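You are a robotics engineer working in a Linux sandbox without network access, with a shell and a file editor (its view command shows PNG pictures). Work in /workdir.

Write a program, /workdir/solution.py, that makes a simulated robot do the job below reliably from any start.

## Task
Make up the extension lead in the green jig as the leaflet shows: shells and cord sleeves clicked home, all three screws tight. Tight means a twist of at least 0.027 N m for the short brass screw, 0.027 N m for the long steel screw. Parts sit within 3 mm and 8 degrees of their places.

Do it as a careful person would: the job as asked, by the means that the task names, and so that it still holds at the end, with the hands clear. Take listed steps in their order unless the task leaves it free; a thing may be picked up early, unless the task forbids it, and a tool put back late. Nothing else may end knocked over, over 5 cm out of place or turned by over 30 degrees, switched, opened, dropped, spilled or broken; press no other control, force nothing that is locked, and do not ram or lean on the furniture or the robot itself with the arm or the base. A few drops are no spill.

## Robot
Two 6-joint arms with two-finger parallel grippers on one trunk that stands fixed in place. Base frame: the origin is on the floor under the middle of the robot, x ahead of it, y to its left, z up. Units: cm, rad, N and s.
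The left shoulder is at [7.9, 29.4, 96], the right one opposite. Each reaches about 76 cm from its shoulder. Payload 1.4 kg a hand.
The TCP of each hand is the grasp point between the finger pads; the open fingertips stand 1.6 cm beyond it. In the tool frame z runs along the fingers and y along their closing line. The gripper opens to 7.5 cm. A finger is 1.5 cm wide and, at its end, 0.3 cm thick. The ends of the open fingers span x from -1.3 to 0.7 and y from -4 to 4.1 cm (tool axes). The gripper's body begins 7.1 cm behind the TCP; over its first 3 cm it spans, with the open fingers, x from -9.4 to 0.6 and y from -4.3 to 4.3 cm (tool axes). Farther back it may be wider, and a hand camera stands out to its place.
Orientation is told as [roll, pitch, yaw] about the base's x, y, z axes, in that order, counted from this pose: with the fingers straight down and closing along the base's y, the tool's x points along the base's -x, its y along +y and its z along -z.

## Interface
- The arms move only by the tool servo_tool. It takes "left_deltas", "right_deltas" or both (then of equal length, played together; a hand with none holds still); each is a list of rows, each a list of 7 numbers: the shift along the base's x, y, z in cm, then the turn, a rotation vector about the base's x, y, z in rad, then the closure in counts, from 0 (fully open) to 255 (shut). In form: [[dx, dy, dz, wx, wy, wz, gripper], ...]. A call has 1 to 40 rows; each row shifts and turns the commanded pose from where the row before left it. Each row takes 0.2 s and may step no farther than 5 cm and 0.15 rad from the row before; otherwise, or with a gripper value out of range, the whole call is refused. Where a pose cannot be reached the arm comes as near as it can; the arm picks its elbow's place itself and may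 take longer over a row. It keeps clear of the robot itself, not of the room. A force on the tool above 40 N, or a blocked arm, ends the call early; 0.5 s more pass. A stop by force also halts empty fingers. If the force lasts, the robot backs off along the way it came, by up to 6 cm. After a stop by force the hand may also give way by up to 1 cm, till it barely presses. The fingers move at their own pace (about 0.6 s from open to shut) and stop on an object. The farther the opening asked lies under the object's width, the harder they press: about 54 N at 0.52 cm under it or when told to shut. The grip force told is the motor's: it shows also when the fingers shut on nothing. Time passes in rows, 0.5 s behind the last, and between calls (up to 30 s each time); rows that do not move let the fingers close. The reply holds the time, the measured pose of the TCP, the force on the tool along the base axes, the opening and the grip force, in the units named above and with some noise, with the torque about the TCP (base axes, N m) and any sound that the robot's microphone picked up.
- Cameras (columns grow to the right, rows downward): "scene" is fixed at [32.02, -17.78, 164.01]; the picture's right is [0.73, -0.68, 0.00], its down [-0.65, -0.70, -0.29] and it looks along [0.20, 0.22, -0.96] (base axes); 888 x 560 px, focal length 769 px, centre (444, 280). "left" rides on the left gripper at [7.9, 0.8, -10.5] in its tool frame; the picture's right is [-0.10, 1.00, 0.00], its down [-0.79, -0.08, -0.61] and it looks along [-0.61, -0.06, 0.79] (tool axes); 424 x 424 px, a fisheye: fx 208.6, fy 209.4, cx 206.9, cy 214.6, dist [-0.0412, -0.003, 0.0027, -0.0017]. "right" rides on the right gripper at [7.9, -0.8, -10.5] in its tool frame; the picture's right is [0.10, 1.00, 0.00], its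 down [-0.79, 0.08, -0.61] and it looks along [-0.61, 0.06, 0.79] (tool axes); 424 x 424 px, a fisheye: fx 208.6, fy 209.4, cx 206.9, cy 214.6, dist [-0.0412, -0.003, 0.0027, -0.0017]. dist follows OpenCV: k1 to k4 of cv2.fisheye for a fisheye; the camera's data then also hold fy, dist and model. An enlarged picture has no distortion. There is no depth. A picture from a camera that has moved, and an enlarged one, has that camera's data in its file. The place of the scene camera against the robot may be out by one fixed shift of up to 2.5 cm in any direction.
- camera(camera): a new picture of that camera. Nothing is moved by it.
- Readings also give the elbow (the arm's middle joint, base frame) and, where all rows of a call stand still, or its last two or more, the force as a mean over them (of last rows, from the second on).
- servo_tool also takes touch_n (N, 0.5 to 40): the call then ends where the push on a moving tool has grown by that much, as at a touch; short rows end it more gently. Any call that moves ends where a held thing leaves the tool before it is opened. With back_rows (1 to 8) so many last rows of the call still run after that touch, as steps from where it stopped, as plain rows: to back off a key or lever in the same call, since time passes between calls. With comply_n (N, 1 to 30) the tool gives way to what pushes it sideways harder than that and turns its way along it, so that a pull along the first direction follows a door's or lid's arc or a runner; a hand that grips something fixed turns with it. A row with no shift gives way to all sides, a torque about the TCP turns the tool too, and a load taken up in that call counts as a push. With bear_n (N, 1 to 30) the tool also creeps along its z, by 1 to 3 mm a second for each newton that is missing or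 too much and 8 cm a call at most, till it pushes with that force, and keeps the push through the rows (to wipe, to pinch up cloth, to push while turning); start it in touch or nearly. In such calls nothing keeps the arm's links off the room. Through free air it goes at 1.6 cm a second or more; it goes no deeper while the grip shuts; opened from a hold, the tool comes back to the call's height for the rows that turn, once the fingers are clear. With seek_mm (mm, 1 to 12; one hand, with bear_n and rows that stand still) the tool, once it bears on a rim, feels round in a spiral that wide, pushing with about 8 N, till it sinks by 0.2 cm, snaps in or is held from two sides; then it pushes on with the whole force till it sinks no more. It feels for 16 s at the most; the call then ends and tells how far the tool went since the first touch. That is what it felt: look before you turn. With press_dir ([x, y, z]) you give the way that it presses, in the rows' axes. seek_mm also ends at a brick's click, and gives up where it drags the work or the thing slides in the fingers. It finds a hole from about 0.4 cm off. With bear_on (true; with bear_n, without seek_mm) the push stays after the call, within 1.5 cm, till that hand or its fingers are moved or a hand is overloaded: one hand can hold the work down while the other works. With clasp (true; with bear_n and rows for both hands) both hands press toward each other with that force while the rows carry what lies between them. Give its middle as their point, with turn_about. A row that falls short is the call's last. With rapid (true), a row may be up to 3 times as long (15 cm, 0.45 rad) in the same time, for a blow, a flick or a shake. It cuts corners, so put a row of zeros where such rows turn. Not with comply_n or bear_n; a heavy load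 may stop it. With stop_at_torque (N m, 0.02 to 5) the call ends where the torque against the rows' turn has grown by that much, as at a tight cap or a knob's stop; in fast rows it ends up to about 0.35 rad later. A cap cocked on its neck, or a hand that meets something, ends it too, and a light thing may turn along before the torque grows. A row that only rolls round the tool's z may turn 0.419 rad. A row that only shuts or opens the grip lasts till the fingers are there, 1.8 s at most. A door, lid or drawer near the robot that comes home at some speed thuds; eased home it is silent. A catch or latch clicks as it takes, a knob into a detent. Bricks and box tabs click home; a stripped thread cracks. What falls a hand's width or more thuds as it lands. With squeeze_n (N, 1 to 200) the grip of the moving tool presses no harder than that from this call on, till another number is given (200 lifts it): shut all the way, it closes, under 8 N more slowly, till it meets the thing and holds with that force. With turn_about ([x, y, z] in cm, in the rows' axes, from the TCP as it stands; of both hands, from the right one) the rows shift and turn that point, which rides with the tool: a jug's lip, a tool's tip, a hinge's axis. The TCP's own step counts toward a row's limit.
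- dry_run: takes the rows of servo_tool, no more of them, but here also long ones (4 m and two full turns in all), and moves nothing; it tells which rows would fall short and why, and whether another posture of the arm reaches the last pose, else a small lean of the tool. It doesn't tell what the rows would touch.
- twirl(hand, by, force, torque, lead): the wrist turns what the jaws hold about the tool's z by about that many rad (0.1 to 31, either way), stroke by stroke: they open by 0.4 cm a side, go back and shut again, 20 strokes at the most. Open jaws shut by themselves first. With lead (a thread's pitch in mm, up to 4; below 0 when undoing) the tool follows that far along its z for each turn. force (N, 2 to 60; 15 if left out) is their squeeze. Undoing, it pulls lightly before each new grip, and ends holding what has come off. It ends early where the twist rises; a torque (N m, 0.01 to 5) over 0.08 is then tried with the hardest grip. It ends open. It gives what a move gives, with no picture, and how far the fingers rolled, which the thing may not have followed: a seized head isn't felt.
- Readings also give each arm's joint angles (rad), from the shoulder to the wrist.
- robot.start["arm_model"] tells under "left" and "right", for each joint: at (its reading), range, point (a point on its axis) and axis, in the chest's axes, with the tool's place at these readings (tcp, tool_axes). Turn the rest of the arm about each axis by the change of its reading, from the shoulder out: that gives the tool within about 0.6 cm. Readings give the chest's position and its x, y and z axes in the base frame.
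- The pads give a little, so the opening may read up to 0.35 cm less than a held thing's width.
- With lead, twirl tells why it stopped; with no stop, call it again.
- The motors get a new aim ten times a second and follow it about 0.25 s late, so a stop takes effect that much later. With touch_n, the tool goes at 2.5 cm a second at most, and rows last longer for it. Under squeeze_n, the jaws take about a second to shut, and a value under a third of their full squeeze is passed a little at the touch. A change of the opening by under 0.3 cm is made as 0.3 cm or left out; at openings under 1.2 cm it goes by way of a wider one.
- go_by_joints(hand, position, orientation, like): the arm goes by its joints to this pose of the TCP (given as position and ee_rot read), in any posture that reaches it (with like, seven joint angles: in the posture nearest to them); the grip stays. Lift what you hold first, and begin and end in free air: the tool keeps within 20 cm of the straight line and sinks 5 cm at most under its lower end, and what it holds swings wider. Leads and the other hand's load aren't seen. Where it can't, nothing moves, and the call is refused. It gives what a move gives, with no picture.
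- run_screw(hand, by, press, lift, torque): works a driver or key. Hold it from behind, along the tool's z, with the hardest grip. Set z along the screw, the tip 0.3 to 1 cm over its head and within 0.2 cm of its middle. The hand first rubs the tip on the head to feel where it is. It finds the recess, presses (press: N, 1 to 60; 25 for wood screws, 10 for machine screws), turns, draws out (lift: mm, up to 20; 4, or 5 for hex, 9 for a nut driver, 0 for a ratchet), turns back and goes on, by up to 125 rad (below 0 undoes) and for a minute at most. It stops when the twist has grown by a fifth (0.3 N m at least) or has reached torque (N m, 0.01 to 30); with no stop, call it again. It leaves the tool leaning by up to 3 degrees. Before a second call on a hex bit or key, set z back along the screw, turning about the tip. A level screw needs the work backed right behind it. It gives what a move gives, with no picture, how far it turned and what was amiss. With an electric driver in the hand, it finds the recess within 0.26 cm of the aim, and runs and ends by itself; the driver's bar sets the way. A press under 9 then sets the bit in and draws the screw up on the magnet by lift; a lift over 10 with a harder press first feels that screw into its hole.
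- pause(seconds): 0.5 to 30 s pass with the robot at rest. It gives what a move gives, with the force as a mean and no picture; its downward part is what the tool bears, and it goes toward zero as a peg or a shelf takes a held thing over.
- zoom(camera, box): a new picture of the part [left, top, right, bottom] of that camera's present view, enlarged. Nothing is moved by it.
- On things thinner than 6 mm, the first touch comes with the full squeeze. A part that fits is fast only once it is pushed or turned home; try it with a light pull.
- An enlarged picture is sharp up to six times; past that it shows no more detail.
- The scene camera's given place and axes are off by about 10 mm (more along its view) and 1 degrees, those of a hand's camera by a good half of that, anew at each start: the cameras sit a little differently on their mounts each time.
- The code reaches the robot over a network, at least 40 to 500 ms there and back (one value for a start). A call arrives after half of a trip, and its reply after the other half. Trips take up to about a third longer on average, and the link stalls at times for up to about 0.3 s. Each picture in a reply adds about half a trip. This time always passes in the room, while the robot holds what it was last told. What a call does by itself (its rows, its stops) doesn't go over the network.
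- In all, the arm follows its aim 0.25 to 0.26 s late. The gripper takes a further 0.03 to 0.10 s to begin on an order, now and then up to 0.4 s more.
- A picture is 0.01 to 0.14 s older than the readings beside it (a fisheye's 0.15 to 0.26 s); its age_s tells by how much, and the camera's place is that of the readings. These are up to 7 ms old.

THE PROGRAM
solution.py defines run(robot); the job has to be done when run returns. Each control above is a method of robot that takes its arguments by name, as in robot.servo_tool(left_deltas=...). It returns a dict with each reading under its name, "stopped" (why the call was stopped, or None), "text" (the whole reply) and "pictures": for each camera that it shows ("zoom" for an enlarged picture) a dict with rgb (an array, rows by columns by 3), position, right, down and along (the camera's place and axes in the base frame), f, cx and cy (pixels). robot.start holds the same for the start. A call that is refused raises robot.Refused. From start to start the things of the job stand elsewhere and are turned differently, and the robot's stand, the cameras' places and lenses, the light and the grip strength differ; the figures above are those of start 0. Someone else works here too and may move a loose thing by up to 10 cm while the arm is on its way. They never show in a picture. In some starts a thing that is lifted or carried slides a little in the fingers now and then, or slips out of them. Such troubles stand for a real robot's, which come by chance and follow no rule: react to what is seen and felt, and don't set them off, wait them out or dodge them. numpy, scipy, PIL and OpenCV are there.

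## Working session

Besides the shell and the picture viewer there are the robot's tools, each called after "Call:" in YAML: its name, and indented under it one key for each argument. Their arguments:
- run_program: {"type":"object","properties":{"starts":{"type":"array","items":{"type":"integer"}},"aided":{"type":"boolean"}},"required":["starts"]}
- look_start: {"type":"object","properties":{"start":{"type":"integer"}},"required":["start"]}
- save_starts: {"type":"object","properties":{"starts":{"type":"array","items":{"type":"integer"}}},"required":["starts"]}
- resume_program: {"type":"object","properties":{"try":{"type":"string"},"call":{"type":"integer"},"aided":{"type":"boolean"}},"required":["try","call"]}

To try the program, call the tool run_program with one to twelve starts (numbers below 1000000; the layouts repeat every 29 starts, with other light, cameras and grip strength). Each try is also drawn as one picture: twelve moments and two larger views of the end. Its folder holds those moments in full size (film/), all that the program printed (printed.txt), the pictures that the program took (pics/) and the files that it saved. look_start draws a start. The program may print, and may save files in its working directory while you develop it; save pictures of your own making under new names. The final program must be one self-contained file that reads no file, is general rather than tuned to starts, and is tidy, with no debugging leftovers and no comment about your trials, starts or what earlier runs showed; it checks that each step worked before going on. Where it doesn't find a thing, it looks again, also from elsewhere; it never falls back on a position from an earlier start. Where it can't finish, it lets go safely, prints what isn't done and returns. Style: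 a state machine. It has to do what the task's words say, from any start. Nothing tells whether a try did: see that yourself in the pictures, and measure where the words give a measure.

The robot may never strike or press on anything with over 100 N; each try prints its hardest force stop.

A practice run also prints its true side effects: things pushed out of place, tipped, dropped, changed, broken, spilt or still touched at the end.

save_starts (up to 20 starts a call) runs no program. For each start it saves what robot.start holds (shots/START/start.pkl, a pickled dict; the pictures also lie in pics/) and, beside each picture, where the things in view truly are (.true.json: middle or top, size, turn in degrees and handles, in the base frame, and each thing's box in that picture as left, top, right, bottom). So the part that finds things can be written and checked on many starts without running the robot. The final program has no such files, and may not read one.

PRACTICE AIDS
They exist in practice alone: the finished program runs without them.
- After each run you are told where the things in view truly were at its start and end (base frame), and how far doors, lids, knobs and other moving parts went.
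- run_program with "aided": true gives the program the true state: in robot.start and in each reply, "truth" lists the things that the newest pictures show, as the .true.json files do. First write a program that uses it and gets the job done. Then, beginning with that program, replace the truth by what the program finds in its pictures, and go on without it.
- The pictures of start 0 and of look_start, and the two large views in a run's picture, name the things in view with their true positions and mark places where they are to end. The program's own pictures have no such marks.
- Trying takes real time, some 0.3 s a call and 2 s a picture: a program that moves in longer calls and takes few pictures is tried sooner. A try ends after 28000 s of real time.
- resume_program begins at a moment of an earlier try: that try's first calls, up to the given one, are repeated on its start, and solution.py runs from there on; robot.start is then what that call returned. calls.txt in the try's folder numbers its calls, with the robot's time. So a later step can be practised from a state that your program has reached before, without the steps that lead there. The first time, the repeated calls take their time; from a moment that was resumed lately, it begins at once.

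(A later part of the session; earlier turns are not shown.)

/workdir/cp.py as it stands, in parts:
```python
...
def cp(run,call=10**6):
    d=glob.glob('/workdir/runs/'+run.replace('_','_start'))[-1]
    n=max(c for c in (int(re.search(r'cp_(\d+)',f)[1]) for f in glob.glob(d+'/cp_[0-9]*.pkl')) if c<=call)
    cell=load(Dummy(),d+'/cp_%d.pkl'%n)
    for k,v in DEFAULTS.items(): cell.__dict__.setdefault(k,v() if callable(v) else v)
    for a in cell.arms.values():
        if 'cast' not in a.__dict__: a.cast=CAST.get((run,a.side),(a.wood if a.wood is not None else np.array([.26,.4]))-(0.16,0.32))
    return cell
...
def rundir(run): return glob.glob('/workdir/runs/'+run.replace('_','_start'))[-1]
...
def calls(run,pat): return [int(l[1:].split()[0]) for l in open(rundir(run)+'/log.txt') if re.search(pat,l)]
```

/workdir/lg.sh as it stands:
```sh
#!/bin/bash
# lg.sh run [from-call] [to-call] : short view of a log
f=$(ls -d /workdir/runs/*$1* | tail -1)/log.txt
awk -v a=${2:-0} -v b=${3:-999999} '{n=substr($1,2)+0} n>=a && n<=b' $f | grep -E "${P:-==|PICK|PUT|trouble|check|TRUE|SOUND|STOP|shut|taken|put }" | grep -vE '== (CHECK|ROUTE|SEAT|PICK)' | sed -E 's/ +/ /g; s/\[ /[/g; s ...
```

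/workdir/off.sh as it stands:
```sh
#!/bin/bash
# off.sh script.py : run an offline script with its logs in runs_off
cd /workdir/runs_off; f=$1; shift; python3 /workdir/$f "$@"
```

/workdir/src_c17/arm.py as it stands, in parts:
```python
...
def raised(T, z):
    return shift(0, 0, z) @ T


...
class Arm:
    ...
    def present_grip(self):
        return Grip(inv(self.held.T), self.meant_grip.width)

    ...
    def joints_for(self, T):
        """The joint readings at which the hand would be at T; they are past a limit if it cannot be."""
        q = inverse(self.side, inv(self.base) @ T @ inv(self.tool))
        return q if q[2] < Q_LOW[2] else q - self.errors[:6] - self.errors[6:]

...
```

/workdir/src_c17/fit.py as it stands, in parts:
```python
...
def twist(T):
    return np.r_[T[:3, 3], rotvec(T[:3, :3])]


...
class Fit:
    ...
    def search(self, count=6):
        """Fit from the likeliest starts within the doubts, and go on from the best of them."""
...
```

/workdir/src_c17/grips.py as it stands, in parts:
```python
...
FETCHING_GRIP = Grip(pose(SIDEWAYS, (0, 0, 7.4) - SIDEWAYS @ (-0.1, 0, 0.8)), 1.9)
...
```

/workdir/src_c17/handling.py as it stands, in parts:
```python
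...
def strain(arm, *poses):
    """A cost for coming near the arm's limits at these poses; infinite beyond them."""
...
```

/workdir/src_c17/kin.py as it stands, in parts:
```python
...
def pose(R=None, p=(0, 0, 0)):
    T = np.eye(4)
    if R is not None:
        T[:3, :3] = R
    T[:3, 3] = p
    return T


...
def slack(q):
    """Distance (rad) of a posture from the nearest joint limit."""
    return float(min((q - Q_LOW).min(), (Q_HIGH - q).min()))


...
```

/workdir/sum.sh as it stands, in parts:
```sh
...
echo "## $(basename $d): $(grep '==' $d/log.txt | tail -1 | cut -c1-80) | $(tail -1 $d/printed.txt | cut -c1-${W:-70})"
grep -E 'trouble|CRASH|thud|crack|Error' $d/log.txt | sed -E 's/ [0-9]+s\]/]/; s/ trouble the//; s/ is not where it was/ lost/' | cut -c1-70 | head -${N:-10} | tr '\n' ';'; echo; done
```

```bash
cd /workdir; P="." ./lg.sh 088_start128 3480 3575 | cut -c1-260 | tail -32; for s in 107 108 109 111 112 113 116 119 122 125 128; do echo "--- $s"; awk '/== STOW/{f=1} f&&/ (put|PUT|seat) /' runs/088_start$s/log.txt | sed -E 's/ +/ /g; s/array//g' | cut -c1-130 | head -12; done; sed -n 1,34p src/handling.py; sed -n 92,182p src/handling.py
```

```text
[3482] == NEXT real 5857 cpu 914
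[3482] == STOW real 5857 cpu 914
[3488] look #365 l 0.68/0.57 u2=31 jig:0.61/284(22) screwdriver:0.63/573(47) | s:0.04,-0.03,0.02,-0.1,-0.1,0.0 h:-0.05,0.01,-0.01,0.1,-0.1,0.0 h:0.07,
[3492] look #366 l 0.70/0.60 u2=18 screwdriver:0.67/542(49) | s:0.01,-0.01,0.01,-0.1,-0.0,0.0 h:-0.02,-0.01,-0.02,0.1,-0.0,0.0 h:0.01,-0.03,0.04,-0.0,
[3496] look #367 l 0.67/0.62 u2=13 screwdriver:0.62/485(39) | s:0.00,-0.01,0.01,-0.0,-0.0,0.0 h:-0.03,0.02,0.00,-0.0,-0.1,0.0 h:-0.01,-0.01,0.01,0.0,-
[3505] taken [-0.024 0.18 0.064 -0.003 -0.001 -0.001] 1.95 1.9 21.2
[3507] PUT left tilt=[70. 0.] x=[0.3 0.1] open=4.00 cost=0.45 gT=[-0.71 -0.11 7.77] w=1.90 drop=0.10 [-28.8 6.3 0. 0. -0. -12.5]
[3507] detour right 0.065 3 [0.482 3.53 ] [1.5 29.425]
[3509] spotter 1.161
[3514] look #368 l 0.48/0.60 u2=47 board:0.54/1364(60) jig:0.48/570(22) screwdriver:0.55/1251(60) f:0.75/176(22) f:0.54/69(6) | s:-0.20,-0.13,0.08,-0.
[3520] look #369 l 0.47/0.60 u2=23 board:0.53/1364(59) jig:0.45/561(18) screwdriver:0.56/1234(60) f:0.74/173(21) f:0.50/68(5) | s:-0.00,-0.00,-0.00,0.
[3543] put (array([-0.047, 0.399, -4.229]), array([0.019, 0.012, -0.001])) [-0.388 1.59 0.635]
[3554] look #370 l 0.49/0.60 u2=29 board:0.55/1376(63) jig:0.46/565(19) screwdriver:0.56/1230(61) f:0.75/175(22) f:0.50/69(5) | s:0.00,0.01,-0.00,0.1,
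[3575] put (array([0.106, 0.237, -4.256]), array([0.014, -0.004, 0.002])) [-0.479 3.502 0.075]
--- 107
[3860 7826s] PUT left tilt=[70. 0.] x=[0.3 0.1] open=4.00 cost=0.47 gT=[-0.68 -0.23 7.77] w=1.90 drop=0.10 [-28.8 6.3 0. -0. 0. -1
[3891 7879s] put (([ 0.012, 0.174, -4.099]), ([ 0.007, -0.001, -0.001])) [-0.291 1.398 0.413]
[3920 7916s] put (([-0.124, 0.239, -4.1 ]), ([ 0.011, 0.011, -0.001])) [ 0.404 0.704 -0.694]
[3950 7955s] put (([-0.054, 0.105, -4.111]), ([0.009, 0.003, 0.004])) [-0.494 1.005 -0.191]
[3980 7994s] put (([-0.023, 0.412, -4.104]), ([ 0.017, 0. , -0.001])) [-1.189 1.599 1.015]
[4007 8030s] put (([-0.172, 0.212, -4.141]), ([0.014, 0.007, 0.002])) [-1.092 1.412 -0.587]
[4034 8066s] put (([-0.133, 0.221, -4.122]), ([ 0.014, -0. , 0.001])) [-0.793 1.312 -0.788]
[4057 8096s] put (([-0.172, 0.393, -4.142]), ([0.014, 0.014, 0.005])) [-0.791 1.612 -0.886]
[4085 8133s] put (([-0.145, 0.025, -4.158]), ([0.003, 0.009, 0.001])) [-2.58 3.519 -0.368]
[4115 8172s] put (([-0.174, 0.255, -4.179]), ([ 0.007, 0.002, -0.004])) [-1.083 2.909 -0.275]
[4157 8227s] put (([ 0.115, -0.006, -0.132]), ([-0.001, -0.002, 0.002])) [-0.879 3.4 0.629]
[4161 8231s] seat screwdriver [-0.142 0.269 0.062 0.029 0.039 0.036]
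--- 108
[2754 4967s] PUT left tilt=[70. 0.] x=[0.3 0.1] open=4.00 cost=0.31 gT=[-0.7 -0.17 7.77] w=1.90 drop=0.10 [-28.8 6.3 0. -0. 0. -15
[2802 5031s] put (([ 0.049, -0.037, -0.105]), ([-0.003, -0.001, -0.004])) [-0.402 0.697 0.207]
[2806 5034s] seat screwdriver [ 0.012 0.19 0.064 0.013 -0.012 -0.077]
--- 109
[4145 7027s] PUT left tilt=[70. 0.] x=[0.3 0.1] open=4.00 cost=0.47 gT=[-0.7 -0.14 7.77] w=1.90 drop=0.10 [-28.8 6.3 0. -0. -0. -1
[4187 7083s] put (([ 0.029, -0.032, -0.131]), ([ 0. , -0. , -0.005])) [-0.904 1.998 0.032]
[4191 7086s] seat screwdriver [-0.173 0.305 0.04 0.033 0.035 -0.066]
--- 111
[2271 4361s] PUT left tilt=[70. 0.] x=[0.3 0.1] open=4.00 cost=0.21 gT=[-0.7 -0.17 7.77] w=1.90 drop=0.10 [-28.8 6.3 0. -0. 0. -17
[2296 4401s] put (([-0.042, 0.13 , -4.119]), ([ 0.005, 0.008, -0. ])) [-0.195 0.492 0.707]
[2325 4435s] put (([ 0.031, 0.207, -4.101]), ([ 0.016, -0.004, -0. ])) [ 1.092 -0.521 0.394]
[2346 4460s] put (([-0.135, 0.113, -4.138]), ([ 0.004, 0.005, -0.002])) [-1.177 1.723 -0.476]
[2370 4488s] put (([-0.087, 0.153, -4.12 ]), ([ 0.008, 0.005, -0.001])) [ 0.603 0.103 -0.697]
[2399 4522s] put (([ 0.015, 0.303, -4.136]), ([ 0.02 , -0.009, 0.003])) [-0.687 1.012 -0.186]
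[2428 4555s] put (([-0.134, 0.015, -4.139]), ([0.002, 0.006, 0.003])) [-0.699 0.2 0.602]
[2456 4587s] put (([ 0.007, 0.379, -4.104]), ([ 0.013, 0.01 , -0.005])) [ 3.267 -2.459 1.069]
[2487 4624s] put (([ 0.042, -0.094, -0.098]), ([-0.003, 0.001, -0.001])) [-0.463 2.903 0.243]
[2491 4627s] seat screwdriver [-0.027 0.223 0.055 0.025 -0.006 0.001]
--- 112
[2486 5089s] PUT left tilt=[70. 0.] x=[0.3 0.1] open=4.00 cost=0.13 gT=[-0.7 -0.17 7.77] w=1.90 drop=0.10 [-28.8 6.3 0. -0. 0. -17
[2534 5165s] put (([ 0.052, -0.032, -0.149]), ([-0.003, -0.003, -0.005])) [-2.302 3.704 -0.23 ]
[2538 5169s] seat screwdriver [-0.145 0.261 0.053 0.035 0.022 -0.006]
--- 113
[2239 4965s] PUT left tilt=[70. 0.] x=[0.3 0. ] open=4.00 cost=0.48 gT=[-0.71 -0.08 7.77] w=1.90 drop=0.10 [-28.8 6.3 0. -0. 0. -1
[2279 5036s] put (([-0.008, -0.039, 0.08 ]), ([-0.001, 0.001, -0.001])) [0.286 1.203 0.029]
[2283 5040s] seat screwdriver [-0.106 0.276 0.078 0.038 0.024 -0.019]
--- 116
[2834 5787s] PUT left tilt=[70. 0.] x=[0.3 0.1] open=4.00 cost=0.35 gT=[-0.7 -0.17 7.77] w=1.90 drop=0.10 [-28.8 6.3 0. -0. 0. -15
[2868 5843s] put (([-0.108, 0.379, -4.122]), ([ 0.022, 0.001, -0.004])) [-0.199 1.001 -0.088]
[2896 5880s] put (([-0.058, 0.169, -4.127]), ([ 0.012, 0.003, -0.002])) [-0.5 0.198 0.202]
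[2936 5934s] put (([ 0.035, -0.126, -0.009]), ([-0.003, 0.002, -0.005])) [-1.297 4.202 -0.046]
[2941 5939s] seat screwdriver [-0.074 0.319 0.044 0.044 0.004 -0.017]
--- 119
[2657 4887s] PUT left tilt=[70. 0.] x=[ 0.3 -0. ] open=4.00 cost=0.09 gT=[-0.72 0.01 7.77] w=1.90 drop=0.10 [-28.8 6.3 0. -0. -0. 
[2694 4938s] put (([ 0.177, 0.039, -4.172]), ([ 0.007, -0.004, -0.005])) [ 1.412 -1.796 0.479]
[2714 4960s] put (([-0.025, 0.279, -4.17 ]), ([ 0.01 , 0.004, -0.002])) [-0.006 0.904 -0.391]
[2733 4981s] put (([ 0.038, 0.092, -4.2 ]), ([ 0.009, -0.004, 0.004])) [0.196 0.698 0.307]
[2759 5010s] put (([-0.169, 0.37 , -4.171]), ([0.016, 0.01 , 0.001])) [ 0.51 -1.403 0.584]
[2786 5040s] put (([ 0.16 , 0.135, -4.179]), ([ 0.006, -0.006, -0.003])) [-0.111 1.895 0.42 ]
[2815 5071s] put (([-0.039, 0.175, -4.22 ]), ([ 0.008, -0.002, -0.002])) [-0.108 1.201 -0.187]
[2843 5102s] put (([ 0.039, 0.289, -4.154]), ([ 0.012, -0.006, -0.004])) [0.697 0.602 0.205]
[2872 5135s] put (([ 0.022, -0.055, -0.096]), ([ 0.001, 0.002, -0.002])) [-0.206 0.901 -0.19 ]
[2876 5139s] seat screwdriver [-0.017 0.15 0.066 0.016 -0.012 -0.016]
--- 122
[3755 7601s] PUT left tilt=[70. 0.] x=[0.3 0.1] open=4.00 cost=0.42 gT=[-0.68 -0.23 7.77] w=1.90 drop=0.10 [-28.8 6.3 -0. -0. -0. 
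[3779 7645s] put (([-0.132, 0.361, -4.123]), ([ 0.017, 0.007, -0.002])) [-0.495 1.004 -0.191]
[3805 7679s] put (([-0.026, 0.344, -4.157]), ([0.019, 0.002, 0.001])) [-0.691 2.112 -0.981]
[3831 7712s] put (([-0.117, -0.006, -4.136]), ([0.006, 0.008, 0.003])) [-0.591 1.4 0.413]
[3857 7746s] put (([-0.099, 0.295, -4.14 ]), ([0.012, 0.003, 0.003])) [-0.292 1.603 -0.186]
[3877 7773s] put (([-0.043, 0.427, -4.146]), ([ 0.023, 0.007, -0.004])) [-0.695 1.311 -0.888]
[3905 7809s] put (([-0.252, 0.18 , -4.117]), ([ 0.008, 0.011, -0.003])) [-1.191 1.503 0.415]
[3935 7847s] put (([ 0.09 , 0.467, -4.087]), ([ 0.022, 0.001, -0.001])) [ 1.393 -1.92 1.582]
[3954 7872s] put (([-0.022, 0.038, -4.119]), ([ 0.003, 0.009, -0. ])) [-1.093 1.611 -0.585]
[3983 7911s] put (([-0.112, 0.161, -4.162]), ([0.008, 0.008, 0.004])) [ 0.504 1.307 -1.191]
[4020 7959s] put (([ 0.113, 0. , -0.098]), ([-0.004, -0.001, -0.001])) [-1.585 2.809 -0.074]
[4024 7963s] seat screwdriver [-0.08 0.257 0.082 0.039 0.012 0.001]
--- 125
[3734 7315s] PUT left tilt=[70. 0.] x=[0.3 0.1] open=4.00 cost=0.45 gT=[-0.68 -0.23 7.77] w=1.90 drop=0.10 [-28.8 6.3 0. -0. 0. -1
[3761 7358s] put (([-0.194, 0.391, -4.127]), ([0.015, 0.007, 0.003])) [ 1.979 -3.03 0.843]
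[3787 7390s] put (([-0.104, 0.065, -4.216]), ([ 0.003, -0.001, 0.001])) [-4.174 4.227 -0.024]
[3837 7450s] put (([ 0.015, -0.076, -0.039]), ([-0.001, -0.001, -0.001])) [-1.4 0.674 1.711]
[3841 7454s] seat screwdriver [-0.059 0.262 0.068 0.039 0.011 0.021]
--- 128
[3507 7285s] PUT left tilt=[70. 0.] x=[0.3 0.1] open=4.00 cost=0.45 gT=[-0.71 -0.11 7.77] w=1.90 drop=0.10 [-28.8 6.3 0. 0. -0. -1
[3543 7341s] put (([-0.047, 0.399, -4.229]), ([ 0.019, 0.012, -0.001])) [-0.388 1.59 0.635]
[3575 7383s] put (([ 0.106, 0.237, -4.256]), ([ 0.014, -0.004, 0.002])) [-0.479 3.502 0.075]
[3604 7423s] put (([-0.038, 0.322, -4.195]), ([ 0.019, 0.004, -0.004])) [-0.69 1.597 0.336]
[3630 7458s] put (([-0.038, 0.523, -4.191]), ([ 0.028, 0.002, -0. ])) [0.207 0.578 1.011]
[3657 7494s] put (([ 0.111, 0.58 , -4.27 ]), ([ 0.036, -0.005, 0.001])) [ 0.103 0.908 -0.382]
[3715 7566s] put (([ 3.331, -0.099, -5.059]), ([ 0.007, -0.002, 0.001])) [ 1.397 -1.636 1.361]
[3724 7591s] PUT left tilt=[70. 0.] x=[0.3 0.1] open=4.00 cost=0.46 gT=[-0.71 -0.11 7.77] w=1.90 drop=0.10 [-28.8 6.3 0. 0. -0. -1
[3731 7611s] PUT left tilt=[70. 0.] x=[0.3 0.1] open=4.00 cost=0.46 gT=[-0.71 -0.11 7.77] w=1.90 drop=0.10 [-28.8 6.3 0. 0. -0. -1
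[3738 7631s] PUT left tilt=[70. 0.] x=[0.3 0.1] open=4.00 cost=0.46 gT=[-0.71 -0.11 7.77] w=1.90 drop=0.10 [-28.8 6.3 0. 0. -0. -1
[3745 7651s] PUT left tilt=[70. 0.] x=[0.3 0.1] open=4.00 cost=0.46 gT=[-0.71 -0.11 7.77] w=1.90 drop=0.10 [-28.8 6.3 0. 0. -0. -1
[3759 7696s] PUT left tilt=[70. 0.] x=[0.3 0.1] open=4.00 cost=0.46 gT=[-0.71 -0.11 7.77] w=1.90 drop=0.10 [-28.8 6.3 0. 0. -0. -1
from search import *

# ---------------------------------------------------------------- taking parts up and putting them down

HOVER, SQUEEZE, PUSHES = 2.2, 15, (6, 11, 15, 18, 21, 24, 27, 30)
PICK_DROPS, MARGINS, NECK = (0, 0.04, 0.08), (0.55, 0.35, 0.22), (-0.6, 0, 0)


class Hold:
    """An arm with a grip on a part: the hand's pose, how far it stays too high, the opening to come and go with, the cost."""

    def __init__(self, arm, grip, T, drop, opening, cost):
        self.arm, self.grip, self.T, self.drop, self.opening, self.cost = arm, grip, T, drop, opening, cost


def fits(width, part, grip):
    """Whether fingers that have shut to that width can have the part between them."""
    widest = grip.width + (0.03 if part.kind.endswith("screw") else 0.2)
    return max(grip.width - 0.4, 0.35 * grip.width) < width < widest or grip.rough and width > 0.09


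def sideways(T):
    return T[2, 2] > -0.39


def way_out(T):
    """Upward, but along the faces of the fingers; backward for a hand that comes from the side."""
    return -T[:3, 2] if sideways(T) else unit(UP - T[2, 1] * T[:3, 1])


def backed(T, distance):
    return shift(*distance * way_out(T)) @ T


            part.cov = cov
        return part.T is not T

    def sight(self, arms, part, radius=None, also=(), point=None, search=False):
        """Look from one or both hands at a part that should be about where it is known to be, and place it better."""
        point, radius = part.middle if point is None else point, radius or part.solid.radius + 1.5
        shots, before = [(arm, arm.picture(point, radius)) for arm in arms], (part.T, part.cov)
        held = any(arm.held is part for arm in self.arms.values())
        for attempt, search in enumerate((search, True)):
            fit = self.fit(shots, [part, *also], search)
            if attempt == 0 and fit.lengths(self.jig)[1] > 250 and fit.share(self.jig) < 0.28:
                fit.undo()
                self.find_jig(arms[-1])
                fit = self.fit(shots, [part, *also], search)
            if len(shots) > 1 and fit.share(None, shots[1][1]) < 0.35:
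                fit.undo()
                shots = shots[:1]
                fit = self.fit(shots, [part, *also], search)
            if part.solid.brass and self.outbid(part, shots):
                fit.start[0] = part.T
                fit = Fit(fit.views, fit.free, fit.start).adopt().solve((2.5, 1.6, 1.0))
                self.note("outbid", shots[0][0], fit)
            if fit.share() > 0.33 and fit.evidence(part) > (-1.5 if held else 8 if part.kind in ("prong", "rail") else 4):
                self.accept(fit)
                return fit
            fit.undo()
            self.unsettle(part)
        part.T, part.cov = before
        raise Lost("the %s is not where it was" % part.kind)

    def eyes(self, arm, part, P, T):
        """The hands that watch the part at P while this hand is at T."""
        points = apply(P, part.solid.outline[::len(part.solid.outline) // 40])
        return [arm] + [self.other(arm)] * self.post_spotter(arm, apply(P, part.solid.middle), T, points)

    def grasp(self, part, hold, squeeze):
        """Shut the fingers on a part; tells the hands that watch it, and by what motion the hand missed its grip."""
        arm, grip = hold.arm, hold.grip
        arm.grip(hold.opening)
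        self.go(arm, backed(part.world @ grip.T, HOVER))
        eyes = self.eyes(arm, part, part.world, part.world @ grip.T)
        arm.settle(backed(part.world @ grip.T, HOVER - 0.4), within=(0.25, 0.25, 0.3), angle=0.03)
        part.doubt((0.06, 0.06, 0.02, 0.01, 0.01, 0.02), pose(None, part.middle))
        self.sight(eyes, part)
        arm.settle(backed(part.world @ grip.T, 0.8), within=(0.1, 0.1, 0.15), angle=0.02)
        self.sight(eyes, part)
        T = raised(part.world @ grip.T, hold.drop)
        if slack(arm.joints_for(T)) < 0:
            raise Stuck("the %s lies out of reach" % part.kind)
        touches = gap(arm.solids(raised(T, -0.12), hold.opening), self.obstacles(part), 0.1) < 0.02
        if sideways(T):
            arm.settle(T, within=0.07, angle=0.025)
        else:
            arm.lower(raised(T, -0.15 * touches))
        off = twist(inv(part.world @ grip.T) @ arm.T)
        arm.grip(0, squeeze)
        self.note("shut", off, arm.width, grip.width, arm.grip_force)
        if not fits(arm.width, part, grip):
            arm.grip(hold.opening)
            arm.rise(HOVER, way=way_out(arm.T))
            raise Lost("the fingers missed the %s" % part.kind)
        return eyes, off

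    def pick(self, part, hold, squeeze=SQUEEZE, lift=3.0):
        arm, grip = hold.arm, hold.grip
        eyes, off = self.grasp(part, hold, squeeze)
        arm.take_over(part, grip, off, (0.07, 0.03, 0.07, 0.03, 0.03, 0.015))
        arm.rise(lift)
        if grip.width > 0.8:
            self.sight(eyes, part)

    def bear_down(self, arm, point, most=PUSHES[-1]):
        """Press down with a point of the hand, harder and harder, till something clicks home."""
        heard, led = arm.clicks, np.zeros(6)
        for force in PUSHES:
            step, snapped = arm.give(-force * UP, point) - led, arm.clicks > heard
            stopped = arm.lead(step, 4, 2)
            led = 0 * led if stopped else led + step
            self.note("press", force, arm.force, apply(arm.T, point))
            if stopped or snapped or force >= most:
                break
        arm.lead(-led, 6)
        self.jog_jig()

    def let_go(self, arm, opening, onto=None):
        part, arm.held = arm.held, None
        part.attach(onto)
        arm.grip(opening)
        arm.rise(HOVER, way=way_out(arm.T))
        part.doubt((0.1, 0.1, 0.15, 0.04, 0.04, 0.04), pose(None, part.middle), anew=True)
```

```bash
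cd /workdir; for s in 107 108 109 111 112 113 116 119 122 125 128; do echo "--- $s"; awk '/== FETCH/{f=1} f&&/ (look|PICK|shut|spotter) /{print; n++} n>=6{exit}' runs/088_start$s/log.txt | sed -E 's/ +/ /g; s/array//g; s/ h:.*//; s/board.*screwdriver/sd/' | cut -c1-150 | head -5; done; grep -n '"look"\|'"'look'" dev.py; sed -n 1,45p dev.py
```

```text
--- 107
[1491 3299s] PICK left tilt=[70. 0.] x=[0.3 0.1] open=4.00 cost=0.17 gT=[-0.67 -0.25 7.77] w=1.90 drop=0.10 [-28.8 6.3 0. 0. 0. 0. ]
[1494 3344s] spotter 2.46
[1499 3355s] look #250 l 0.52/0.60 u2=30 jig:0.51/222(14) screwdriver:0.62/1109(69) f:0.76/194(24) f:0.46/69(4) | s:0.04,0.23,0.05,2.4,-0.5,-0.8
[1504 3361s] look #251 l 0.52/0.59 u2=11 jig:0.62/180(16) screwdriver:0.63/1099(69) f:0.71/196(22) f:0.61/90(9) | s:0.01,0.01,0.00,0.0,-0.1,-0.2
[1507 3367s] shut [ 0.057 -0.066 -0.068 0. 0.002 0.005] 1.88 1.9 21.5
--- 108
[1828 3346s] PICK left tilt=[70. 0.] x=[0.3 0.1] open=4.00 cost=0.09 gT=[-0.68 -0.22 7.77] w=1.90 drop=0.10 [-28.8 6.3 0. 0. 0. 0. ]
[1831 3397s] spotter 2.327
[1836 3406s] look #282 l 0.52/0.63 u2=47 jig:0.41/307(10) screwdriver:0.58/1087(61) f:0.78/234(29) f:0.65/35(4) | s:-0.01,0.22,0.04,2.7,-0.7,0.1
[1841 3411s] look #283 l 0.45/0.62 u2=34 jig:0.24/313(-0) screwdriver:0.59/1091(63) f:0.71/242(25) f:0.60/49(5) | s:-0.00,0.00,0.00,-0.0,-0.1,-0.2
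[1842 3411s] look #284 r 0.76 u2=1 f:0.75/71(10) f:0.47/14(1) |
--- 109
[1709 3094s] PICK left tilt=[70. 0.] x=[0.3 0.1] open=4.00 cost=0.23 gT=[-0.7 -0.16 7.77] w=1.90 drop=0.10 [-28.8 6.3 0. 0. 0. 0. ]
[1712 3138s] spotter 2.324
[1717 3144s] look #273 l 0.49/0.61 u2=38 jig:0.36/493(10) screwdriver:0.61/1082(66) f:0.76/211(25) f:0.45/57(3) | s:-0.04,0.19,0.04,-1.3,-0.3,1.1
[1723 3151s] look #274 l 0.47/0.60 u2=17 jig:0.35/423(8) screwdriver:0.59/1094(63) f:0.72/231(25) f:0.46/56(3) | s:0.01,-0.01,0.00,-0.1,-0.0,-0.1
[1730 3161s] shut [ 0.055 -0.004 -0.01 -0.002 0. 0.009] 1.95 1.9 20.3
--- 111
[1406 2710s] PICK left tilt=[70. 0.] x=[0.3 0.1] open=4.00 cost=0.05 gT=[-0.67 -0.25 7.77] w=1.90 drop=0.10 [-28.8 6.3 0. 0. 0. 0. ]
[1408 2748s] spotter 2.333
[1413 2757s] look #210 l 0.46/0.63 u2=48 jig:0.47/402(17) screwdriver:0.63/1087(69) f:0.70/236(24) f:0.49/43(3) | s:-0.00,0.21,0.02,2.7,-0.8,1.2
[1418 2762s] look #211 l 0.48/0.62 u2=26 jig:0.43/340(12) screwdriver:0.64/1084(70) f:0.67/248(24) f:0.56/44(4) | s:-0.00,0.02,0.01,0.2,0.1,0.2
[1426 2774s] shut [ 0.051 0.009 -0.016 0.002 -0.004 0.001] 1.88 1.9 22.1
--- 112
[1484 3109s] PICK left tilt=[70. 0.] x=[0.3 0.1] open=4.00 cost=0.03 gT=[-0.67 -0.25 7.77] w=1.90 drop=0.10 [-28.8 6.3 0. 0. 0. 0. ]
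[1486 3151s] spotter 2.337
[1490 3156s] look #268 l 0.55/0.61 u2=41 jig:0.50/447(21) screwdriver:0.59/1075(62) f:0.73/232(26) f:0.62/49(5) | s:-0.01,0.25,0.02,3.0,-0.7,0.3
[1494 3162s] look #269 l 0.55/0.62 u2=17 jig:0.53/427(22) screwdriver:0.61/1082(65) f:0.73/241(26) f:0.50/46(3) | s:-0.00,0.01,0.00,0.1,0.0,0.1
[1497 3168s] shut [ 0.108 -0.055 -0.073 -0.001 0.001 0. ] 1.88 1.9 20.9
--- 113
[1285 2942s] PICK left tilt=[70. 0.] x=[0.3 0. ] open=4.00 cost=0.24 gT=[-0.71 -0.09 7.77] w=1.90 drop=0.10 [-28.8 6.3 0. 0. 0. 0. ]
[1287 2980s] spotter 2.321
[1292 2989s] look #222 l 0.48/0.64 u2=39 jig:0.42/577(17) screwdriver:0.62/1095(68) f:0.84/204(28) f:0.54/42(4) | s:0.02,0.28,0.05,2.7,-0.4,0.6
[1297 2996s] look #223 l 0.48/0.64 u2=13 jig:0.43/550(17) screwdriver:0.59/1097(62) f:0.82/213(28) f:0.64/65(7) | s:-0.00,0.01,0.00,0.1,0.0,0.1
[1300 3004s] shut [ 0.098 0.068 0.002 0.001 -0.01 -0. ] 1.97 1.9 22.9
--- 116
[1841 3861s] PICK left tilt=[70. 0.] x=[0.3 0.1] open=4.00 cost=0.10 gT=[-0.68 -0.22 7.77] w=1.90 drop=0.10 [-28.8 6.3 0. 0. 0. 0. ]
[1843 3906s] spotter 2.342
[1848 3913s] look #285 l 0.57/0.61 u2=57 jig:0.54/138(10) screwdriver:0.60/1064(64) f:0.74/228(26) f:0.67/42(5) | s:-0.00,0.28,0.04,2.6,-0.8,0.1
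[1858 3925s] look #286 l 0.56/0.61 u2=26 jig:0.56/128(10) screwdriver:0.60/1056(64) f:0.66/236(22) f:0.61/43(5) | s:-0.00,0.00,-0.00,0.0,-0.0,0.3
[1863 3935s] shut [ 0.032 -0.006 -0.017 -0.002 0.001 -0.007] 1.86 1.9 25.8
--- 119
[1318 2525s] PICK left tilt=[70. 0.] x=[0.3 0. ] open=4.00 cost=0.01 gT=[-0.71 -0.06 7.77] w=1.90 drop=0.10 [-28.8 6.3 0. 0. 0. 0. ]
[1320 2564s] spotter 2.32
[1325 2570s] look #222 l 0.49/0.62 u2=37 jig:0.53/539(26) screwdriver:0.55/1092(54) f:0.77/195(24) f:0.46/58(3) | s:-0.09,0.24,0.04,2.9,-0.1,0.2
[1330 2576s] look #223 l 0.52/0.62 u2=18 jig:0.56/455(26) screwdriver:0.56/1099(57) f:0.78/208(26) f:0.50/78(5) | s:0.02,0.00,0.00,0.1,-0.2,-1.1
[1335 2584s] shut [ 0.06 -0.05 0.011 -0.004 -0. 0. ] 1.98 1.9 21.0
--- 122
[1294 2741s] PICK left tilt=[70. 0.] x=[0.3 0.1] open=4.00 cost=0.14 gT=[-0.67 -0.25 7.77] w=1.90 drop=0.10 [-28.8 6.3 0. 0. 0. 0. ]
[1298 2790s] spotter 2.462
[1303 2799s] look #205 l 0.44/0.62 u2=39 jig:0.40/510(14) screwdriver:0.54/1093(52) f:0.71/244(26) f:0.68/39(5) | s:-0.03,0.20,0.04,2.3,-0.2,-0.4
[1308 2805s] look #206 l 0.46/0.61 u2=35 jig:0.43/501(16) screwdriver:0.57/1101(60) f:0.62/250(21) f:0.68/49(6) | s:0.01,0.01,-0.00,0.0,-0.1,-1.2
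[1312 2814s] shut [ 0.08 0.008 -0.078 0.003 0.002 0.006] 1.95 1.9 21.9
--- 125
[1416 2872s] PICK left tilt=[70. 0.] x=[0.3 0.1] open=4.00 cost=0.15 gT=[-0.67 -0.25 7.77] w=1.90 drop=0.10 [-28.8 6.3 0. 0. 0. 0. ]
[1419 2906s] spotter 2.466
[1424 2917s] look #210 l 0.54/0.61 u2=42 jig:0.43/268(11) screwdriver:0.65/1104(73) f:0.78/193(24) f:0.40/70(3) | s:0.03,0.28,0.04,2.9,-0.7,-0.7
[1429 2922s] look #211 l 0.54/0.61 u2=22 jig:0.47/237(12) screwdriver:0.65/1101(73) f:0.74/195(23) f:0.55/92(8) | s:0.01,0.00,0.00,-0.0,-0.1,-0.3
[1438 2935s] shut [ 0.113 0.052 -0.03 -0.002 -0.002 0.003] 1.89 1.9 25.7
--- 128
[1505 3327s] PICK left tilt=[70. 0.] x=[0.3 0.1] open=4.00 cost=0.16 gT=[-0.71 -0.12 7.77] w=1.90 drop=0.10 [-28.8 6.3 0. 0. 0. 0. ]
[1507 3368s] spotter 2.321
[1512 3378s] look #253 l 0.48/0.63 u2=29 jig:0.32/483(6) screwdriver:0.63/1092(69) f:0.79/211(27) f:0.41/40(2) | s:0.00,0.19,0.03,-0.9,-0.4,-0.3
[1518 3386s] look #254 l 0.49/0.61 u2=20 jig:0.43/462(15) screwdriver:0.59/1102(63) f:0.76/224(26) f:0.62/66(7) | s:-0.00,0.01,0.00,0.1,0.1,0.0
[1527 3401s] shut [ 0.338 -0.023 -0.105 -0.004 0. 0. ] 1.96 1.9 22.1
"""development harness: logging, overlays, checkpoints"""
import os
os.environ['OMP_NUM_THREADS']='1'; os.environ['OPENBLAS_NUM_THREADS']='1'
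import sys; sys.path.insert(0,'/workdir'); sys.path.insert(0,'/workdir/src')
from dbg import *
from job import *
cv2.setNumThreads(1)
class Enough(BaseException): pass
LIMIT=[1500]; HOOK=[None]; DUMP=[True]; LOG=None; N=[0]; ROB=[None]; T0=time.time()
def log(*a):
    global LOG
    if LOG is None: LOG=open('log.txt','w'); os.makedirs('dbg',exist_ok=True)
    print('[%d %.0fs]'%(ROB[0].calls if ROB[0] else 0,ROB[0].t if ROB[0] else 0),*[(np.round(x,3) if isinstance(x,(float,np.floating,np.ndarray)) else x) for x in a],file=LOG,flush=True)
class Proxy:
    def __init__(s,r,calls=0): s.r=r; s.start=r.start; s.calls=calls; s.t=0; s.Refused=r.Refused; s.truth={}; s.see(r.start); ROB[0]=s
    def see(s,r):
        s.t=r.get('time_s',s.t)
        if r.get('truth'): s.last_truth=r['truth']
    def __getattr__(s,k):
        if k.startswith('__') or k in('r','last_truth'): raise AttributeError(k)
        def f(**a):
            r=getattr(s.r,k)(**a); s.calls+=1; s.see(r)
            if r.get('stopped'): log('STOPPED',r['stopped'])
            for l in r['text'].split('\n'):
                if 'sound' in l or 'heard' in l or 'click' in l or 'thud' in l or 'crack' in l: log('SOUND',l[:200])
            return r
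        return f
def short(b): return getattr(b,'kind','f' if b.solid in FINGERS.values() else 'hand')
def note(self,what,*a):
    if len(a)>=2 and isinstance(a[1],Fit):
        arm,fit=a[:2]; N[0]+=1
        seen=list(dict.fromkeys(r[0] for r in fit.tally)); L=fit.lengths
        log(what,'#%d'%N[0],arm.side[0],'/'.join('%.2f'%fit.share(None,v[0]) for v in fit.views),'u2=%.0f'%(fit.u@fit.u),' '.join('%s:%.2f/%d(%.0f)'%(short(b).replace(' shell','').replace(' ','_'),fit.share(b),L(b)[1],fit.evidence(b)) for b in seen if b in fit.free[:2] or short(b) in ('jig','f')),'|',' '.join(short(b)[0]+':'+','.join('%.2f'%v if k<3 else '%.1f'%v for k,v in enumerate(tw(inv(s)@b.T))) for s,b in list(zip(fit.start,fit.free))[:3] if not any(b is v[0].camera for v in fit.views) and np.abs(tw(inv(s)@b.T)).max()>0 or what=='camera'),*a[2:])
        if DUMP[0]:
            fr={}
            def frozen(b):
                if id(b) not in fr: fr[id(b)]=Body(b.world,b.solid); fr[id(b)].kind=short(b)
                return fr[id(b)]
            Pk(open('dbg/%04d.pkl'%N[0],'wb')).dump([(dict(rgb=sh.rgb,f=sh.f,cx=sh.c[0]+.5,cy=sh.c[1]+.5),sh.camera.world,[frozen(b) for b in seen_],[frozen(b) for b in scr if b.solid in SOLIDS.values() or b.solid in FINGERS.values()]) for sh,seen_,scr in fit.views])
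        ims=[overlay(sh,seen,scr,label='#%d %s %.2f'%(N[0],what,fit.share())) for sh,seen,scr in fit.views]
        Image.fromarray(np.hstack(ims)).save('dbg/%04d.jpg'%N[0],quality=92)
    elif what=='state':
        log('==',a[0],self.todo[0].kind if self.todo else '','real %.0f cpu %.0f'%(time.time()-T0,time.process_time()))
        if a[0] in ('NEXT','PRESS','CHECK','FETCH','TIGHTEN','STOW','RECOVER','FIND','PICK','ROUTE'):
            r,h,self.route,self.how=self.route,self.how,None,None; save(self,'%d'%ROB[0].calls,False); self.route,self.how=r,h
```

```bash
cd /workdir; cat > t41.py <<'E'
from cp import *
for run in ('088_128','088_109','088_107','088_113','088_111'):
    n=calls(run,'PUT left tilt=\[70')[0]
    if run=='088_128': cell=cp(run,3724)
    else: cell=cp(run,n)
    arm=cell.arms['left']; home=HOMES['screwdriver']
    l=[x for x in open(rundir(run)+'/log.txt') if 'PUT left tilt=[70' in x][0]
    g=np.array(re.search(r'gT=\[([^\]]*)\]',l)[1].split(),float)
    base=FETCHING_GRIP.T; print(run,g,base[:3,3])
    for d in range(-40,41,5):
        T=home@pose(rz(np.radians(d)))@base
        qs=[arm.joints_for(X) for X in (T,raised(T,4.5),raised(T,6))]
        print('  ',d,[round(slack(q),2) for q in qs],qs[1].round(2),round(strain(arm,T,raised(T,6)),2)) if min(slack(q) for q in qs)>-0.05 else 0
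    if run=='088_128': print('present vs meant',twist(inv(arm.meant_grip.T)@arm.present_grip().T).round(3))
E
./off.sh t41.py 2>&1 | grep -v Warn; grep -n "FETCHING_GRIP =\|WORKING_GRIP =" -A1 src/grips.py
```

```text
  n=calls(run,'PUT left tilt=\[70')[0]
088_128 [-0.71 -0.11  7.77] [-0.717  0.     7.769]
   0 [-0.01, -0.01, -0.01] [ 0.1   1.57  0.35  1.49 -1.21  1.31] inf
   5 [0.3, 0.3, 0.3] [ 0.09  1.36  0.74  1.03 -1.24  1.59] 0.82
   10 [0.22, 0.22, 0.22] [ 0.09  1.18  1.11  0.59 -1.23  1.84] 0.14
   15 [-0.02, -0.02, -0.02] [ 0.09  1.08  1.36  0.23 -1.2   2.08] inf
present vs meant [-0.123  0.048  0.223  0.097  0.009 -0.029]
088_109 [-0.7  -0.14  7.77] [-0.717  0.     7.769]
   0 [-0.01, -0.01, -0.01] [ 0.08  1.57  0.35  1.46 -1.2   1.34] inf
   5 [-0.01, -0.01, -0.01] [ 0.08  1.56  0.35  1.23 -1.21  1.58] inf
   10 [0.21, 0.21, 0.21] [ 0.08  1.28  0.92  0.75 -1.19  1.85] 0.28
   15 [-0.02, -0.02, -0.02] [ 0.07  1.15  1.2   0.38 -1.16  2.08] inf
088_107 [-0.68 -0.23  7.77] [-0.717  0.     7.769]
   10 [-0.01, -0.01, -0.01] [ 0.28  1.56  0.35  1.49 -1.2   1.31] inf
   15 [0.3, 0.3, 0.3] [ 0.28  1.37  0.72  1.1  -1.24  1.57] 0.91
   20 [0.24, 0.24, 0.24] [ 0.28  1.19  1.1   0.66 -1.23  1.81] 0.14
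   25 [0.01, 0.01, 0.01] [ 0.28  1.08  1.35  0.31 -1.2   2.05] inf
088_113 [-0.71 -0.08  7.77] [-0.717  0.     7.769]
   -5 [-0.01, -0.01, -0.01] [-0.02  1.58  0.35  1.45 -1.21  1.35] inf
   0 [-0.01, -0.01, -0.01] [-0.02  1.57  0.35  1.22 -1.22  1.6 ] inf
   5 [0.21, 0.22, 0.22] [-0.03  1.28  0.91  0.69 -1.18  1.84] 0.28
   10 [-0.02, -0.02, -0.02] [-0.03  1.15  1.2   0.31 -1.15  2.07] inf
088_111 [-0.7  -0.17  7.77] [-0.717  0.     7.769]
   10 [0.27, 0.21, 0.18] [ 0.31  1.32  0.85  1.33 -1.25  1.24] 0.36
   15 [0.27, 0.27, 0.27] [ 0.32  1.16  1.16  0.96 -1.27  1.47] 0.12
   20 [0.27, 0.27, 0.27] [ 0.32  1.04  1.41  0.59 -1.26  1.71] 0.04
   25 [0.11, 0.1, 0.1] [ 0.31  0.96  1.62  0.25 -1.24  1.95] 0.06
108:FETCHING_GRIP = Grip(pose(SIDEWAYS, (0, 0, 7.4) - SIDEWAYS @ (-0.1, 0, 0.8)), 1.9)
109:WORKING_GRIP = Grip(pose(DOWN, (0, 0, 13.4) - DOWN @ (-TCP_OFFSET, 0, -5.4)), 1.66)
```

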